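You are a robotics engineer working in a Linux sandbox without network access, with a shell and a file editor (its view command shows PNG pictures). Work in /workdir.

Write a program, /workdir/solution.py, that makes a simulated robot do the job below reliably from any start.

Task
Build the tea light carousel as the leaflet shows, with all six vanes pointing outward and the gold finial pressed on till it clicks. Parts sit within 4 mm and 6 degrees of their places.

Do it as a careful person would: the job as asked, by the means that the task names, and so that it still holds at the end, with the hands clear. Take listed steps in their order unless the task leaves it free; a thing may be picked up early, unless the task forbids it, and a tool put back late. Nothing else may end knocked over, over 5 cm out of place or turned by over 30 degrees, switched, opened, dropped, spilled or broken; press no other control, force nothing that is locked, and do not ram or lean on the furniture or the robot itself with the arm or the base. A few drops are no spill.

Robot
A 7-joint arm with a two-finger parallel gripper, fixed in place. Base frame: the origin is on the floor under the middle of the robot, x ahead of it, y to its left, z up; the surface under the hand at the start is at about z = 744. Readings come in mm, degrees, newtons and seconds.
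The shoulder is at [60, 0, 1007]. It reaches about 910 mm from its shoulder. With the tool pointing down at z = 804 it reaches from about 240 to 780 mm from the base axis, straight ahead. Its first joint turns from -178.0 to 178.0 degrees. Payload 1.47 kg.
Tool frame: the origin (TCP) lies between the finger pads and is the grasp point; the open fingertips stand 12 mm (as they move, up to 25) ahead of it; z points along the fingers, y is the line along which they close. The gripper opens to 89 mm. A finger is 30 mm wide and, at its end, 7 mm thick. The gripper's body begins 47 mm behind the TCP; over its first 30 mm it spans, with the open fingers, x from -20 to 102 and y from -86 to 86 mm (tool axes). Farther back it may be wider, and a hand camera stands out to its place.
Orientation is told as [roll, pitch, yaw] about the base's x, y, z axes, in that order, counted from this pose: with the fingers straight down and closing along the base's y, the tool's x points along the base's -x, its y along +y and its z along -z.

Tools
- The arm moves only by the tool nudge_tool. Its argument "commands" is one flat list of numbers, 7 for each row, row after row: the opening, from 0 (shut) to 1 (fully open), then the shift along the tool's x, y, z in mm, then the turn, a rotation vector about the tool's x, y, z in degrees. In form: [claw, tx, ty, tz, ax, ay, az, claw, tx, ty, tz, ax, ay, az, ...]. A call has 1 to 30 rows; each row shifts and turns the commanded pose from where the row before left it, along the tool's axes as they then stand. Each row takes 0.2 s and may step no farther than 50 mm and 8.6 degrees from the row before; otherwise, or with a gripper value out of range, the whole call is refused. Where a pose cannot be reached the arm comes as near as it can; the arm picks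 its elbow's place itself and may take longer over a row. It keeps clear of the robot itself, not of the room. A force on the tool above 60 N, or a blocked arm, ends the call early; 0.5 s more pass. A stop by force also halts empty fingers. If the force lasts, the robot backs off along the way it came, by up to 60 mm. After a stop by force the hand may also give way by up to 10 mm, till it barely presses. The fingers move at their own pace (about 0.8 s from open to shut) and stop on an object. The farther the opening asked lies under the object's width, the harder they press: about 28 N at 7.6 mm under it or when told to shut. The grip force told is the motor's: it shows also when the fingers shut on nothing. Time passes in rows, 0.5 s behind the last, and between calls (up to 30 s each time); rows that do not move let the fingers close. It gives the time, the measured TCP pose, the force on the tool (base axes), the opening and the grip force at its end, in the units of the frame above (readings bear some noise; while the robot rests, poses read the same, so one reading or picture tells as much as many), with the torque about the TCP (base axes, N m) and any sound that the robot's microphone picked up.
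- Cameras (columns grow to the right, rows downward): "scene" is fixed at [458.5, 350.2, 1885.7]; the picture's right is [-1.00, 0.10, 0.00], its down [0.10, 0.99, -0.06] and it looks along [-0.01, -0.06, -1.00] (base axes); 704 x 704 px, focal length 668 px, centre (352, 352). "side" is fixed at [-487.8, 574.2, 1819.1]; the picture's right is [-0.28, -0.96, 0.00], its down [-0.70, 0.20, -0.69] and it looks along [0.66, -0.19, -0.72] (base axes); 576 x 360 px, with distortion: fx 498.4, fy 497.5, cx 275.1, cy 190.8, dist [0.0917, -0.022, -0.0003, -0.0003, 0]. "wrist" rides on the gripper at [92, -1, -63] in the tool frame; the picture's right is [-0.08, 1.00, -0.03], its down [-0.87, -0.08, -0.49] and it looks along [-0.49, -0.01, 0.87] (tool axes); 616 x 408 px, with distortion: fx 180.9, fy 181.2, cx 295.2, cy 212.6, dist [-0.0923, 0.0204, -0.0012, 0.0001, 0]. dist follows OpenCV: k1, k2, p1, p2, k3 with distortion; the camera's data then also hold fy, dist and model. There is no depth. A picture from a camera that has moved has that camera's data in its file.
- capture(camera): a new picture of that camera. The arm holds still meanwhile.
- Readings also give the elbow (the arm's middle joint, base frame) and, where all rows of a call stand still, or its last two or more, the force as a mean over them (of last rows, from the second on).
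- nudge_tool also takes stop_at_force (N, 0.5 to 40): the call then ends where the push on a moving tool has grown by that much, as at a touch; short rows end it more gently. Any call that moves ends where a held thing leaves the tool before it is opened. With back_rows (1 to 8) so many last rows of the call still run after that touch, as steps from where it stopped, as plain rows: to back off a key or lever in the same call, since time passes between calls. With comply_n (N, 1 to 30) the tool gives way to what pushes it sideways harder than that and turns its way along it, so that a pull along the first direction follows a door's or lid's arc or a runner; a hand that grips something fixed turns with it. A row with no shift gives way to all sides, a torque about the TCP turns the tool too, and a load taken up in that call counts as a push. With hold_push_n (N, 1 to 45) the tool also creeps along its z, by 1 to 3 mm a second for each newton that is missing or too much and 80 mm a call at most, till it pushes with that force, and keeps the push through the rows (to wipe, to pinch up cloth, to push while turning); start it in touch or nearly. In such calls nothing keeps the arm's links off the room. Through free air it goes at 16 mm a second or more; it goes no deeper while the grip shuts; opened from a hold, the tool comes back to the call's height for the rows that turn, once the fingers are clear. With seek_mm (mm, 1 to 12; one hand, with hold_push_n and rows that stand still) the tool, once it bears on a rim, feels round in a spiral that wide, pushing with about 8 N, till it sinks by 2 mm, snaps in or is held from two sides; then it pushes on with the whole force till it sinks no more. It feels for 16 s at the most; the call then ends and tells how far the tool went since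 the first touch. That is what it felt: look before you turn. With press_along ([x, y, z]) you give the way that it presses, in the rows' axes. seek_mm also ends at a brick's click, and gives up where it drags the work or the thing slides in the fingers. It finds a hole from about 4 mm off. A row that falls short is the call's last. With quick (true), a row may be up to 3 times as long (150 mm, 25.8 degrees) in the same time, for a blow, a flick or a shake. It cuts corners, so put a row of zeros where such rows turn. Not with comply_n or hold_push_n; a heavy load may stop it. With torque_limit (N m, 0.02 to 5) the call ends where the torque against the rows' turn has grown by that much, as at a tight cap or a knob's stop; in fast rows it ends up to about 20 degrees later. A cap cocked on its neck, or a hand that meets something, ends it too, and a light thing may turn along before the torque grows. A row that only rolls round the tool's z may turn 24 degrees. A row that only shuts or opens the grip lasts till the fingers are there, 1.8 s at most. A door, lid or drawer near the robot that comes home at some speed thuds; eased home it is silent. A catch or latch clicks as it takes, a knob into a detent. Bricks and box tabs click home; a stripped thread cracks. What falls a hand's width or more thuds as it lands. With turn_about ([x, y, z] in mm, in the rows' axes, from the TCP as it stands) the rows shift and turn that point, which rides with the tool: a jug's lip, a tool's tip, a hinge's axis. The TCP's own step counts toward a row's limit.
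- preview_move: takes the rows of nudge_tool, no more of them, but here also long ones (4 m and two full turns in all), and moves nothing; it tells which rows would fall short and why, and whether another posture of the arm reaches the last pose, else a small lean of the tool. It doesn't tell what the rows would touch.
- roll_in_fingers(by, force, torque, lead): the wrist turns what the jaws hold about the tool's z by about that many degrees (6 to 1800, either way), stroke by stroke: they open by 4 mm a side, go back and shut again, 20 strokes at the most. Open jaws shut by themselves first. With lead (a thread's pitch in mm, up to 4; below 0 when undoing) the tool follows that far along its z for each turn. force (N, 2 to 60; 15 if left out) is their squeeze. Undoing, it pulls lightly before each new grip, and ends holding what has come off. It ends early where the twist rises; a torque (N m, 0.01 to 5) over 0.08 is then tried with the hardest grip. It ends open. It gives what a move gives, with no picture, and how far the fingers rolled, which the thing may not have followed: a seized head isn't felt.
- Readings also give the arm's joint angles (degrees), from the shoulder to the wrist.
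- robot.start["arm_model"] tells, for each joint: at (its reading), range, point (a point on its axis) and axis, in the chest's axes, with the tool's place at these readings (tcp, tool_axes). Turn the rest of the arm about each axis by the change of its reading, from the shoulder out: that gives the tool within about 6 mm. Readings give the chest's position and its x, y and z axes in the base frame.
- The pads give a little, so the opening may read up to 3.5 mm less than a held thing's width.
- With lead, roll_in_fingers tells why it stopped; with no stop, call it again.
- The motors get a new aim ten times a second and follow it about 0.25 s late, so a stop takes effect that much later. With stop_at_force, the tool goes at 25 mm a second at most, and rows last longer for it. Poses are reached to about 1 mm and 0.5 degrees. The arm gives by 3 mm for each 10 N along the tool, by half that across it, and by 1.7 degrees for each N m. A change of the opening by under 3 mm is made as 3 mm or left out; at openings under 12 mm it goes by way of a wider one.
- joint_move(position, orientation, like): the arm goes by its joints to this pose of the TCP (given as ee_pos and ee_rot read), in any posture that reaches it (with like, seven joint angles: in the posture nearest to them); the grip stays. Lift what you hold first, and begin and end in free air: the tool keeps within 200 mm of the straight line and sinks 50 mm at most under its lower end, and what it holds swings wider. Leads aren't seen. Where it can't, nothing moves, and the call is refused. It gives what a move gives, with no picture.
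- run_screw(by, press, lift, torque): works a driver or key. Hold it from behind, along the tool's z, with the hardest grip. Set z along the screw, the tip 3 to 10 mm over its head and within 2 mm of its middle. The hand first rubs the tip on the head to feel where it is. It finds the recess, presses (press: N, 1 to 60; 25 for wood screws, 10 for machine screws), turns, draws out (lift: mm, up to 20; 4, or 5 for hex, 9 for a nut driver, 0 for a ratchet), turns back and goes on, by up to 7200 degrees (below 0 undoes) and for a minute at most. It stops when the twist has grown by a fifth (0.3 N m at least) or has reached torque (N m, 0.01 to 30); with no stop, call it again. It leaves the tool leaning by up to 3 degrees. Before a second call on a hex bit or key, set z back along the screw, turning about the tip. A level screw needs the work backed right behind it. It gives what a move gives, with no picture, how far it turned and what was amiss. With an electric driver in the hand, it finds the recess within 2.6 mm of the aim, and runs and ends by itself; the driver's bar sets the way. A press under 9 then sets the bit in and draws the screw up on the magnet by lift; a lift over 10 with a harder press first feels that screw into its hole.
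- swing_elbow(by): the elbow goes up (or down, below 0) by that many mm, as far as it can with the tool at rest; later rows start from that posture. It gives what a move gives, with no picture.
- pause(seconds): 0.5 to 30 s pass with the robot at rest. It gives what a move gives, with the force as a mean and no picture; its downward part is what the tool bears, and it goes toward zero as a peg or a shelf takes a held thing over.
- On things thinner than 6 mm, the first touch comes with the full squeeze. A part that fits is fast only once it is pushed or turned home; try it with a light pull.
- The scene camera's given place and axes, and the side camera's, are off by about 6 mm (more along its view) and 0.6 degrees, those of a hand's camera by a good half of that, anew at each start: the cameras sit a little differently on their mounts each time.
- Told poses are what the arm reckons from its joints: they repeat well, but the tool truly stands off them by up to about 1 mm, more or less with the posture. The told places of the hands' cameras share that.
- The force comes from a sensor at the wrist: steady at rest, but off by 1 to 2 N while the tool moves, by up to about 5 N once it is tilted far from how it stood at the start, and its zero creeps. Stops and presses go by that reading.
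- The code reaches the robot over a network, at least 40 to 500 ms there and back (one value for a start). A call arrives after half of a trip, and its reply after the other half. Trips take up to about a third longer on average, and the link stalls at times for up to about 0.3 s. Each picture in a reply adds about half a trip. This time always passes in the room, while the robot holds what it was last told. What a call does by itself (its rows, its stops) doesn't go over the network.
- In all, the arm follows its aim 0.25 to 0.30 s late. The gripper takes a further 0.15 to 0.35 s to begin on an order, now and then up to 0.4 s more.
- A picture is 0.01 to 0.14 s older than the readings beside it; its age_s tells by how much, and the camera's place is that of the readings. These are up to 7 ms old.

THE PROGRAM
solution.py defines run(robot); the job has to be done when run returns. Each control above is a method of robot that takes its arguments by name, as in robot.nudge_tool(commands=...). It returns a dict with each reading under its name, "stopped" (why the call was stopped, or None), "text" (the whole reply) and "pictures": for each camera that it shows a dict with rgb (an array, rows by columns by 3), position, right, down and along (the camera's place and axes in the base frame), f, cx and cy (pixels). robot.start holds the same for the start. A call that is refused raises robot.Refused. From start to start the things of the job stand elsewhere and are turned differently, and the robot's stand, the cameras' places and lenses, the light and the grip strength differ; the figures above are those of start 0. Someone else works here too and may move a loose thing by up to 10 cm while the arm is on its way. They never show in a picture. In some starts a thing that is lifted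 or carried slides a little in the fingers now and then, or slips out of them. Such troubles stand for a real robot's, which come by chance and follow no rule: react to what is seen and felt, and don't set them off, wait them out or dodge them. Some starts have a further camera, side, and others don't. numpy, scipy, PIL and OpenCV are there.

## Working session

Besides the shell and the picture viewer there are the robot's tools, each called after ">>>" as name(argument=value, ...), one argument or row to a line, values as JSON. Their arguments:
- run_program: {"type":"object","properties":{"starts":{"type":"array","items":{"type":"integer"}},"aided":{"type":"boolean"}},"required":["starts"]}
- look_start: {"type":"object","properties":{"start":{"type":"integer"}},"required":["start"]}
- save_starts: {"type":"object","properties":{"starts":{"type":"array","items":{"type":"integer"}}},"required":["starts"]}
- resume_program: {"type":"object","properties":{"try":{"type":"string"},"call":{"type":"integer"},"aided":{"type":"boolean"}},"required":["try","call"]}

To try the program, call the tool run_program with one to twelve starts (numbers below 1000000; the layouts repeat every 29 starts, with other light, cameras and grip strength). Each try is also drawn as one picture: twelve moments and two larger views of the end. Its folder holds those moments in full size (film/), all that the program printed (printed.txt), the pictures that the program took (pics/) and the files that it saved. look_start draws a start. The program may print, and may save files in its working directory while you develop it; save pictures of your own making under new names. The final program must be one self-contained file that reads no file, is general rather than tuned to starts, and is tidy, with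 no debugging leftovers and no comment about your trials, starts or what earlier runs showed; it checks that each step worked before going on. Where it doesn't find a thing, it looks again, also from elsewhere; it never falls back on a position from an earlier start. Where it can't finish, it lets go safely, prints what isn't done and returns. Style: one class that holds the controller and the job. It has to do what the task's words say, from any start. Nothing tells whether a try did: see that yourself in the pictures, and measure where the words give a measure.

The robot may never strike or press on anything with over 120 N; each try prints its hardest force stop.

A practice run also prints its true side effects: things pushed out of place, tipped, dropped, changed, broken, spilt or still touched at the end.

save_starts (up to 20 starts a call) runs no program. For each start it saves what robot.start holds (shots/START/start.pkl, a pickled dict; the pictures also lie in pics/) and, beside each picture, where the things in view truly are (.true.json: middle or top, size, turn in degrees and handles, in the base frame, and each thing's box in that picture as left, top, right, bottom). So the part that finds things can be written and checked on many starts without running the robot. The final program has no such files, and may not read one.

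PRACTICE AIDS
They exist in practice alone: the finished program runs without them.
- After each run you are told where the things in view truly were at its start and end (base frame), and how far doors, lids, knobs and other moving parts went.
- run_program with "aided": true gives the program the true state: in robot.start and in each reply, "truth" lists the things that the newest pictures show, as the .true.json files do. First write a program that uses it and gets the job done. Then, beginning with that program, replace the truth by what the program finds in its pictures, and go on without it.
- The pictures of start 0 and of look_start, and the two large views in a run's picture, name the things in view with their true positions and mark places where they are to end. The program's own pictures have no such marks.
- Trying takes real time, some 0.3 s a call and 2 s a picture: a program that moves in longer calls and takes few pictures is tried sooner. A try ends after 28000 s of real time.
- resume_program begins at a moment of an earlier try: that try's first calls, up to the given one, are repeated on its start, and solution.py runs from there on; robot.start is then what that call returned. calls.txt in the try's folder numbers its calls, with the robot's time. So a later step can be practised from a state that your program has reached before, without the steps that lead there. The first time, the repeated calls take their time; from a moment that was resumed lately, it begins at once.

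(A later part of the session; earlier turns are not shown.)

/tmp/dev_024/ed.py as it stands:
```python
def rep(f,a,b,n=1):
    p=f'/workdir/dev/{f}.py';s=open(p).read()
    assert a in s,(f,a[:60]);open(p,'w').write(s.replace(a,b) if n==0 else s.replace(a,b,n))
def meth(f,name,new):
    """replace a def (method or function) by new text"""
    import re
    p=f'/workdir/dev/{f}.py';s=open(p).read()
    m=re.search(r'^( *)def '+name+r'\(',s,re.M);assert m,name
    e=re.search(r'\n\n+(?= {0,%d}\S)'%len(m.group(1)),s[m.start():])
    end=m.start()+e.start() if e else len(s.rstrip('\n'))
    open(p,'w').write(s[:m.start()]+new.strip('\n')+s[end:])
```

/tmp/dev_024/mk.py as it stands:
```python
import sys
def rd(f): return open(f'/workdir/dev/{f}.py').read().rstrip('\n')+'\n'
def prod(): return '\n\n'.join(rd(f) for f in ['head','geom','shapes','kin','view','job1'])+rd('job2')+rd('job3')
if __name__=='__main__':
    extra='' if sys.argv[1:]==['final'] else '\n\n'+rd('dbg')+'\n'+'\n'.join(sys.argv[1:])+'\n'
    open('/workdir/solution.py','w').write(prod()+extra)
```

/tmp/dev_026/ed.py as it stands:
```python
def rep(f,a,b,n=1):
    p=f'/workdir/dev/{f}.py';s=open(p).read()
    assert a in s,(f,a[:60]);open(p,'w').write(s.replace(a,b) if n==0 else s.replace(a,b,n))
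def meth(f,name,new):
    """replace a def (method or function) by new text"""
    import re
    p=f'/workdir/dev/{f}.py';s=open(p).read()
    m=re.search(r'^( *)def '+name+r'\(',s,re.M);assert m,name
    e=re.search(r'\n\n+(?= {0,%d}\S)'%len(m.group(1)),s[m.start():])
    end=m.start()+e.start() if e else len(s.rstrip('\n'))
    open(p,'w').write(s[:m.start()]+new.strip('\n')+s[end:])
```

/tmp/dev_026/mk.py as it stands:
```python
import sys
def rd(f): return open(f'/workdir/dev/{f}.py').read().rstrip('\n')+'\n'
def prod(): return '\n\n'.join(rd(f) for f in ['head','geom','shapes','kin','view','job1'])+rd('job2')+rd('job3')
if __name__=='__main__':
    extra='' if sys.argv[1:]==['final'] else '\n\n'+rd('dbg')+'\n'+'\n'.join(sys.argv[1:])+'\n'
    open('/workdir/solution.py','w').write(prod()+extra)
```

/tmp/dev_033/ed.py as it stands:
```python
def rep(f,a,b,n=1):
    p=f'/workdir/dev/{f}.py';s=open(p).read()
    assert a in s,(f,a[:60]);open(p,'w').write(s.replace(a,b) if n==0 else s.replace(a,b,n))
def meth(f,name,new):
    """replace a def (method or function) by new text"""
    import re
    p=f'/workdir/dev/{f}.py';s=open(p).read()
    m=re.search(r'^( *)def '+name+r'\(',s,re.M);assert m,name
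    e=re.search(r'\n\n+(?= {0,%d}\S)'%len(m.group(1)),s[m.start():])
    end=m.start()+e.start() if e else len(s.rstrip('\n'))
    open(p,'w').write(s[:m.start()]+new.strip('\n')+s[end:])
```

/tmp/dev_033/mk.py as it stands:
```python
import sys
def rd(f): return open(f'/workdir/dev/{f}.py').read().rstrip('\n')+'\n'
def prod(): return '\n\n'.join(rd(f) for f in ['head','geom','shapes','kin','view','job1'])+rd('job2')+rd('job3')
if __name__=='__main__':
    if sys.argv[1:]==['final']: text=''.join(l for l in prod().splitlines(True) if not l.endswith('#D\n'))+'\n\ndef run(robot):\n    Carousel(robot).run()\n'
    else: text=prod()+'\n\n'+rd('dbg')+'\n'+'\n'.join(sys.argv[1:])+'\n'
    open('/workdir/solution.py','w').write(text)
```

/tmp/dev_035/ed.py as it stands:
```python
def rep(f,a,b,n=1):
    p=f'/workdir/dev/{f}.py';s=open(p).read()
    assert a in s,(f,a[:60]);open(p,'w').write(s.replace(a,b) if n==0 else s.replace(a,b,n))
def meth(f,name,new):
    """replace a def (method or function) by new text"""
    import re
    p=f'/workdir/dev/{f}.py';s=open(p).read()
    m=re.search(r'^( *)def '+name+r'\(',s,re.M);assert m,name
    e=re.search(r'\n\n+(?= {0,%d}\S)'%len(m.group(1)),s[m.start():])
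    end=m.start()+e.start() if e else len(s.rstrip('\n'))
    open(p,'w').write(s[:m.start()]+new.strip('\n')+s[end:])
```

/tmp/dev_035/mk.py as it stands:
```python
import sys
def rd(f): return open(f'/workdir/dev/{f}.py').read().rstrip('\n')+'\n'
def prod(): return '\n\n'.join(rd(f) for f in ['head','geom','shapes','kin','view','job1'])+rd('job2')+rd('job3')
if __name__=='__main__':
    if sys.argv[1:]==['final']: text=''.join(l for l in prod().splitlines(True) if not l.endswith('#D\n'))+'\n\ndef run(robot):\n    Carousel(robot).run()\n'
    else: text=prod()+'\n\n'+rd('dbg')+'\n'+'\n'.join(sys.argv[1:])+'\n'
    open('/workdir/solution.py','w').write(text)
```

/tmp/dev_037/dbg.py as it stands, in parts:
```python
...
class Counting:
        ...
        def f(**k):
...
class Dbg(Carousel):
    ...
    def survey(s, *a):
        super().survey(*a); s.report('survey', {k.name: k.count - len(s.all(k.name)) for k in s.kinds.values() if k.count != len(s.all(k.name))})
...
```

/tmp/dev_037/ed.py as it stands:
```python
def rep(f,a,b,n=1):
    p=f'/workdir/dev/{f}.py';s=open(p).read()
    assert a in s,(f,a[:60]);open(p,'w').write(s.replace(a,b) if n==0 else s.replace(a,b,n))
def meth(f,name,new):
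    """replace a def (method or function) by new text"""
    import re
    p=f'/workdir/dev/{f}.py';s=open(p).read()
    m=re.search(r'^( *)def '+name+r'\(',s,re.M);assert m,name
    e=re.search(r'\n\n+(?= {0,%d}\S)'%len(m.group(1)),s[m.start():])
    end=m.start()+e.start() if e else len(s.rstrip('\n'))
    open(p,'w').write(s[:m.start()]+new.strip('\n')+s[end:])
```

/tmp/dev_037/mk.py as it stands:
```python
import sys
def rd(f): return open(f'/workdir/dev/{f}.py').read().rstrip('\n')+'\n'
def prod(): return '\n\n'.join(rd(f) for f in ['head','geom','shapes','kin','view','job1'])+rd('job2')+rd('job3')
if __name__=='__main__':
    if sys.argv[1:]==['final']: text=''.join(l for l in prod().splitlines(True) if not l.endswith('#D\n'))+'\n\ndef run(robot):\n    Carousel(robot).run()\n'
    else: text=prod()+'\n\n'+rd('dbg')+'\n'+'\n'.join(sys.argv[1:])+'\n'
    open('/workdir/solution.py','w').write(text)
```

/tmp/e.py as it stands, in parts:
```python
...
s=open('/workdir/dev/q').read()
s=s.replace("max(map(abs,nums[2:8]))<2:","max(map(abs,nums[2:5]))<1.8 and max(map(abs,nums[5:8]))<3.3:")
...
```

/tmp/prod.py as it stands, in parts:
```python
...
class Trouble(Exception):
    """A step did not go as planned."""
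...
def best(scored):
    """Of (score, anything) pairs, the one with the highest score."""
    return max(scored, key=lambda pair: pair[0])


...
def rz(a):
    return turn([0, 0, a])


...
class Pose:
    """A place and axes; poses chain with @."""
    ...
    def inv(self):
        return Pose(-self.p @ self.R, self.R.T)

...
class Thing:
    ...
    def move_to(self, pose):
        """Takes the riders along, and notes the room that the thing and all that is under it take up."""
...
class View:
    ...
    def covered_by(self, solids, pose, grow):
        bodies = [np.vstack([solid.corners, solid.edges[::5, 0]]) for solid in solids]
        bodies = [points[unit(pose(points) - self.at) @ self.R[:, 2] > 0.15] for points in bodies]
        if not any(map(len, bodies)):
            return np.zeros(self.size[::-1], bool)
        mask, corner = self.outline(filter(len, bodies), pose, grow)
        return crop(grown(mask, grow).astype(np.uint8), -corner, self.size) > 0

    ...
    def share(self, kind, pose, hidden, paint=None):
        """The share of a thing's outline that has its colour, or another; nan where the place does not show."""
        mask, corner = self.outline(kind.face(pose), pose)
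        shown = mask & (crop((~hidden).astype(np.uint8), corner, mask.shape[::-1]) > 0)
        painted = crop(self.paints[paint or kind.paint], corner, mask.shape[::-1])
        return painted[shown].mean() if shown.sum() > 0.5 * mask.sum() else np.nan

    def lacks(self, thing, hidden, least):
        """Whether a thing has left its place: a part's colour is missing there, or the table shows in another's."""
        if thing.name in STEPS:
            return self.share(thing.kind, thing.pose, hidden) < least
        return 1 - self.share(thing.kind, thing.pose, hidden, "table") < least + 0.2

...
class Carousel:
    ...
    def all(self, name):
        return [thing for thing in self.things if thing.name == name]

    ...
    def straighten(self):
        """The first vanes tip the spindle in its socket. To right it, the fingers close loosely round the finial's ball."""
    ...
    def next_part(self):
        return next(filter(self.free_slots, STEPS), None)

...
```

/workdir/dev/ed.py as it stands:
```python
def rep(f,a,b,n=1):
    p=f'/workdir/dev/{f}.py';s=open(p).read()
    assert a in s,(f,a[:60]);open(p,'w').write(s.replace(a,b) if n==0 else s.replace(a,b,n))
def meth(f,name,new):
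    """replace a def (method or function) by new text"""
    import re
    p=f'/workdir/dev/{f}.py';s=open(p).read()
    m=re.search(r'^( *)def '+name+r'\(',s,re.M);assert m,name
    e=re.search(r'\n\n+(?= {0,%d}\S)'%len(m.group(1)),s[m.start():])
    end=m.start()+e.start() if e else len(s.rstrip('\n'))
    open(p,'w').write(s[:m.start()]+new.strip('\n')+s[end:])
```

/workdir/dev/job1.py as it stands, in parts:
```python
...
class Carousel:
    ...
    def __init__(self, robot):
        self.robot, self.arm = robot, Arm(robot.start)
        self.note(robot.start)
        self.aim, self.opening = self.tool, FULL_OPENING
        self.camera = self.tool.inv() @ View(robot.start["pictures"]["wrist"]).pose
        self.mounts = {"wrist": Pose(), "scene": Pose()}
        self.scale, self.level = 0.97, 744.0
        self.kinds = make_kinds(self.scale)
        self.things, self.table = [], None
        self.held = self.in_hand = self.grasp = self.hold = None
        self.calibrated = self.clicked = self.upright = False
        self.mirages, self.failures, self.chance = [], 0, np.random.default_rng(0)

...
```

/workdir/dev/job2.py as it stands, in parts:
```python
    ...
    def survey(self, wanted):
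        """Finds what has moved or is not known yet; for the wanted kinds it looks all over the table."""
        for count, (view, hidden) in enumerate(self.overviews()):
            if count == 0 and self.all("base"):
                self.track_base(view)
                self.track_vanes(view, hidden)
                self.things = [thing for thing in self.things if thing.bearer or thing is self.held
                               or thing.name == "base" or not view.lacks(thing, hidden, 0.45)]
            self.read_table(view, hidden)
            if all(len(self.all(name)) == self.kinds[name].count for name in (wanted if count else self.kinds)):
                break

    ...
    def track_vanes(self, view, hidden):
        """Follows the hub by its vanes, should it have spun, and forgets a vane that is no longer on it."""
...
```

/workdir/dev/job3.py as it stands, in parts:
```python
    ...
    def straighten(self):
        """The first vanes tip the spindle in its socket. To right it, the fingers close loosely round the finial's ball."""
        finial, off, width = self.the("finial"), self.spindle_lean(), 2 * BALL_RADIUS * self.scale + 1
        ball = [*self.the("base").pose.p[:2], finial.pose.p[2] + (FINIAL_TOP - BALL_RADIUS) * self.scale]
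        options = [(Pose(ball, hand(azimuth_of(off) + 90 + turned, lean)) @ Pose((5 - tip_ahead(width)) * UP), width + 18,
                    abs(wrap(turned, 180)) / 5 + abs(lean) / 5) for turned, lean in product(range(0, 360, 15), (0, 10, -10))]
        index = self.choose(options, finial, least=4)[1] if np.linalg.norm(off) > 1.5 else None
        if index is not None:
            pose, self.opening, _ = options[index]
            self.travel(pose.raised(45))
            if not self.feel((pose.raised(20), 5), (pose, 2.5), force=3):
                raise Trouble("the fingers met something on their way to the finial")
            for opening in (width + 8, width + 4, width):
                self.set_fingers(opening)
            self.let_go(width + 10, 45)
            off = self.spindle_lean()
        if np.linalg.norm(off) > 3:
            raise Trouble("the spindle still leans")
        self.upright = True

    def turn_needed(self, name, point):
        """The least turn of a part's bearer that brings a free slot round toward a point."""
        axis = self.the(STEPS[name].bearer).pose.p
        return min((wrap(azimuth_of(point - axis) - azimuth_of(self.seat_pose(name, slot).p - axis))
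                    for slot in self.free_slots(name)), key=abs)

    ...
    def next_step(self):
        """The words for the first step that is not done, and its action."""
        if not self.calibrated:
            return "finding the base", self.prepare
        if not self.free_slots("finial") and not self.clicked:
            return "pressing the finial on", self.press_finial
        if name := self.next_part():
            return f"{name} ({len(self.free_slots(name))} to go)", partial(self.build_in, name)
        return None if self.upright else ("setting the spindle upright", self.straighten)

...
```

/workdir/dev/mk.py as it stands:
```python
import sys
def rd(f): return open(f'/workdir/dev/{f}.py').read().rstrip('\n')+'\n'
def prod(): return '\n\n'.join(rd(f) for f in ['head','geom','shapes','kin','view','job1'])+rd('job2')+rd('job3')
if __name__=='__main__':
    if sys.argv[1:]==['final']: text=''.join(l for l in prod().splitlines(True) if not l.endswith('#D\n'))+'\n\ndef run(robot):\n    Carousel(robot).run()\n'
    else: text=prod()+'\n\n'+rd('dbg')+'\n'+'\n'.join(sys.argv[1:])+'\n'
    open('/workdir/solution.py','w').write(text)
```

```bash
cd /workdir; cat > /tmp/e3.py <<'E'
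exec(open('/workdir/dev/ed.py').read())
meth('job2','track_vanes','''
    def track_riders(self, bearer, view, hidden):
        """Follows the hub by its vanes or the turntable by its trees, should it have spun, and forgets those that are gone."""
        riders, scored = [thing for thing in bearer.riders if thing.name != "finial"], []
        for thing in self.things:
            if thing not in riders and thing.middle[2] > bearer.middle[2] + 20:
                hidden = hidden | view.covered_by(thing.kind.shape.solids, thing.pose, 2)
        for angle in range(0, 360, 3) if riders else [0]:
            pose = bearer.pose @ Pose(R=rz(angle))
            shares = [view.share(rider.kind, pose @ bearer.pose.inv() @ rider.pose, hidden) for rider in riders]
            scored.append(((np.nan_to_num(shares, nan=0.5) + 0.12 * (angle == 0)).sum(), pose))
        bearer.move_to(best(scored)[1])
        for rider in riders:
            if view.lacks(rider, hidden, 0.2):
                bearer.riders.remove(rider)
                self.things.remove(rider)
''')
rep('job2','''                self.track_vanes(view, hidden)
''','''                for bearer in self.all("hub") + self.all("turntable"):
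                    self.track_riders(bearer, view, hidden)
''')
rep('job3','''            raise Trouble("the spindle still leans")
        self.upright = True
''','''            raise Trouble("the spindle still leans")

    def finish(self):
        """Rights the spindle and looks whether all parts are still in their places."""
        self.straighten()
        self.survey([])
        self.finished = not self.next_part()
''')
rep('job3','return None if self.upright else ("setting the spindle upright", self.straighten)','return None if self.finished else ("setting the spindle upright", self.finish)')
rep('job1','self.clicked = self.upright = False','self.clicked = self.finished = False')
E
python3 /tmp/e3.py; grep -n upright dev/dbg.py; dev/x "
for d in sorted(glob.glob('/workdir/runs/02[5-9]_*')+glob.glob('/workdir/runs/03*')):
    r,s=map(int,d.split('/')[-1].split('_start'))
    try: R=Run((r,s))
    except Exception: continue
    for n in [n for n,e in R.L.items() if e['by']=='overviews' and e['cam']=='scene' and any(t[3] is not None and t[0] in('tree','vane') for t in e['before']['things'])][:6]:
        j,v=R.at(n,'before');hidden=j.hidden_by_robot(v,j.joints);c=len(j.things);j.track_base(v);out=[]
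        for b in j.all('hub')+j.all('turntable'):
            p=b.pose;k=len(b.riders);j.track_riders(b,v,hidden);a=azimuth_of(p.R.T@b.pose.R[:,0])
            if abs(a)>1 or len(b.riders)<k: out.append((b.name,round(a),k,len(b.riders)))
        print(r,s,n,out) if out else print('.',end='')
"
```

```text
..........................................................37 91 546 [('hub', 123, 3, 3)]
.....
```

```bash
cd /workdir; dev/x "
R=Run((37,91));j,v=R.at(546,'before');ja,_=R.at(546,'after');print(azimuth_of(j.the('hub').pose.R.T@ja.the('hub').pose.R[:,0]))
exec(open('/workdir/dev/t15.py').read())
for r,s,j in vane_scenes('034'):
    out=[]
    for t in j.all('tree'):
        b,sl=t.bearer,t.slot;j.things.remove(t);out.append(j.within_reach('tree'));j.things.append(t)
    print(s,out,end='; ')
for n in [n for n,e in R.L.items() if e['cam']=='scene' and n>850]:
    j,v=R.at(n,'before');hidden=j.hidden_by_robot(v,j.joints);b=j.the('turntable')
    for thing in j.things:
        if thing.name!='tree' and thing.middle[2]>b.middle[2]+20: hidden=hidden|v.covered_by(thing.kind.shape.solids,thing.pose,2)
    print(n,[v.share(t.kind,t.pose,hidden) for t in b.riders])
"
```

```text
-2.3028730614696086e-14
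45 [False, False, False, False]; 48 [False, False, False, False]; 58 [False, False, False, False]; 63 [False, False, False, False]; 64 [False, False, False, False]; 65 [False, False, False, False]; 66 [False, False, False, False]; 67 [False, False, False, False]; 68 [False, False, False, False]; 69 [False, False, False, False]; 70 [False, False, False, False]; 71 [False, False, False, False]; 869 [nan, np.float32(0.6029634), np.float32(0.012622184), nan]
```

```bash
cd /workdir; cat > /tmp/e4.py <<'E'
exec(open('/workdir/dev/ed.py').read())
rep('job2','''                for bearer in self.all("hub") + self.all("turntable"):
''','''                for bearer in self.all("hub") + (self.all("turntable") if self.next_part() in ("tree", None) else []):
''')
E
python3 /tmp/e4.py; dev/x "
R=Run((37,91));j,v=R.at(546,'before');hidden=j.hidden_by_robot(v,j.joints);b=j.the('hub');p0=b.pose
for a in (0,123):
    pose=b.pose@Pose(R=rz(a));print(a,[v.share(r.kind,pose@b.pose.inv()@r.pose,hidden) for r in b.riders if r.name=='vane'])
print(j.the('base').pose.p);j.track_base(v);print(j.the('base').pose.p)
h2=hidden
for t in j.things:
    if t.name!='vane' and t.middle[2]>b.middle[2]+20: print(t.name);h2=h2|v.covered_by(t.kind.shape.solids,t.pose,2)
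a=overlay(v,[(t.kind.shape,t.pose) for t in j.all('vane')],v.project(b.pose.p),130,400)
w=copy.copy(v);w.rgb=v.rgb*(1-0.6*h2[...,None]).astype(np.float32)
cv2.imwrite('v/a.png',np.hstack([a,overlay(w,[],v.project(b.pose.p),130,400)]))
"
```

```text
0 [np.float32(0.048386797), np.float32(0.8665591)]
123 [np.float32(0.9064772), np.float32(0.29834408)]
[594.19 296.88 730.96]
[594.19 296.88 730.96]
finial
```

View /workdir/v/a.png

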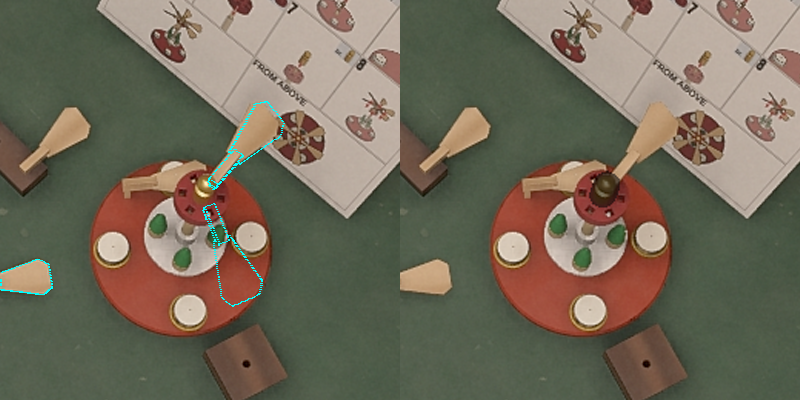

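```bash
cd /workdir; dev/w 37 91 513 580 | head -40; ls runs/037_start91/pics/*scene.png | xargs -n1 basename | tr '\n' ' '; dev/x "
R=Run((37,91));print([n for n,e in R.L.items() if e['cam']=='scene'])"
```

```text
513 fingers 0.0 10.8 27.5 F [-0.9, 0.1, 0.4]
520 inhand True [-0.07 0.15 0.45] [-1.06 -3.54 0. ] [-0.24 0.32] 0.78
522 bearer [-0.2 -0.23 -0.42] [-0.48 -0.02 -1.18] tilt [0.33 0.67] [0.66 0.66]
524 feel True off [-0.09 0.57 0.2 ] F [-0.8, 0.0, 0.5]
525 bearer [-0.12 -0.09 0.02] [-0.1 0.19 0.03] tilt [0.52 0.77] [0.67 0.66 0.67]
526 feel True off [0.66 0.65 1.66] F [-1.1, -0.3, 2.6]
527 fingers 15.64 16.0 0.0 F [-0.6, 0.1, 0.5]
532 bearer [ 1.77 -0.74 0.31] [ 0.34 0.09 -0.81] tilt [0.62 0.42] [0.68 0.67]
532 seat 0.77 [ 0.23 -0.05 -0.49] [-2.72 3.16 0.38]
532 ===== vane
532 plan True inf cpu 0.8
532 plan False 4.5 az 45 z [ 0.48 -0.09 -0.87] gc 2.8 cpu 0.4
540 recognise vane {} False 0.03 [397. 605. 749.] [0. 0. 0.] 0.86
vane (4 to go): a vane is not where it was seen.
541 feel True off [-0.69 0.12 -0.11] F [-1.2, -0.1, -0.2]
552 survey {}
552 ===== vane
552 plan True inf cpu 0.2
552 plan False inf cpu 1.4
560 recognise vane {} False 0.03 [539. 385. 749.] [0. 0. 0.] 0.86
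vane (4 to go): a vane is not where it was seen.
561 feel True off [-0.53 0.31 -0.32] F [-0.9, -0.2, 0.7]
571 survey {}
571 ===== vane
571 plan True 8.08 az -68 z [-0.51 -0.04 -0.86] gc 1.9 cpu 0.8
579 recognise vane {} True 1.05 [107. 619. 749.] [ 0.11 -2.34 0.01] 0.86
579 plan True 8.32 az -68 z [-0.51 -0.04 -0.86] gc 1.4 cpu 0.8
000_scene.png 005_scene.png 030_scene.png 031_scene.png 210_scene.png 517_scene.png 520_scene.png 543_scene.png 546_scene.png 597_scene.png 600_scene.png 616_scene.png 619_scene.png 668_scene.png 671_scene.png 695_scene.png 698_scene.png 723_scene.png 726_scene.png 777_scene.png 780_scene.png 800_scene.png 803_scene.png 823_scene.png 826_scene.png 848_scene.png 923_scene.png [4, 24, 25, 178, 467, 470, 493, 496, 546, 549, 565, 568, 616, 619, 643, 646, 671, 674, 724, 727, 747, 750, 770, 773, 795, 869]
```

```bash
cd /workdir; python3 -c "
exec(open('/workdir/dev/ed.py').read())
rep('tl','if not os.path.exists(f) or','if not os.path.exists(f) or e[\'cam\']==\'scene\' or')
rep('tl','f=s.files[list(s.L).index(n)]','F=[x for x in sorted(glob.glob(s.d+\'/pics/*_%s.png\'%e[\'cam\']),key=lambda f:int(f.split(\'/\')[-1].split(\'_\')[0]))];K=[k for k,x in s.L.items() if x[\'cam\']==e[\'cam\']];f=F[-len(K):][K.index(n)]')
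"; dev/x "
R=Run((37,91));ns=[n for n,e in R.L.items() if 552<n<=560];print(ns)
ims=[];V=[]
for n in ns:
    j,v=R.at(n,'before');V.append(v);t=min(j.loose('vane'),key=j.off_base)
    ims.append(overlay(v,[(t.kind.shape,t.pose)],v.size/2,300,500))
j.calibrated=True;print(j.recognise(t,V))
cv2.imwrite('v/a.png',np.hstack(ims))
"
```

```text
[557, 560]
560 0s   recognise vane {} False 0.05 [539. 385. 749.] [0. 0. 0.] 0.86
False
```

View /workdir/v/a.png

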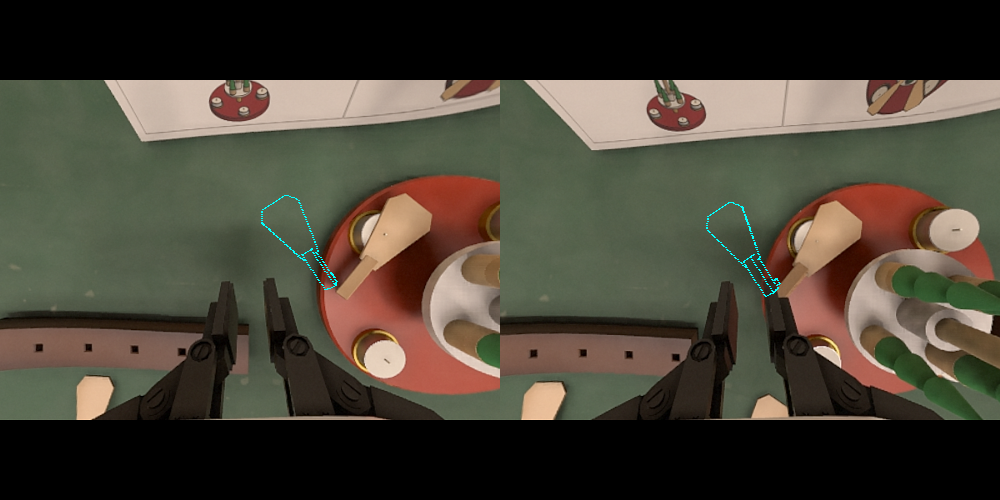

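```bash
cd /workdir; python3 dev/mk.py && python3 -c "import ast;ast.parse(open('solution.py').read())"
```

```text
(no output)
```

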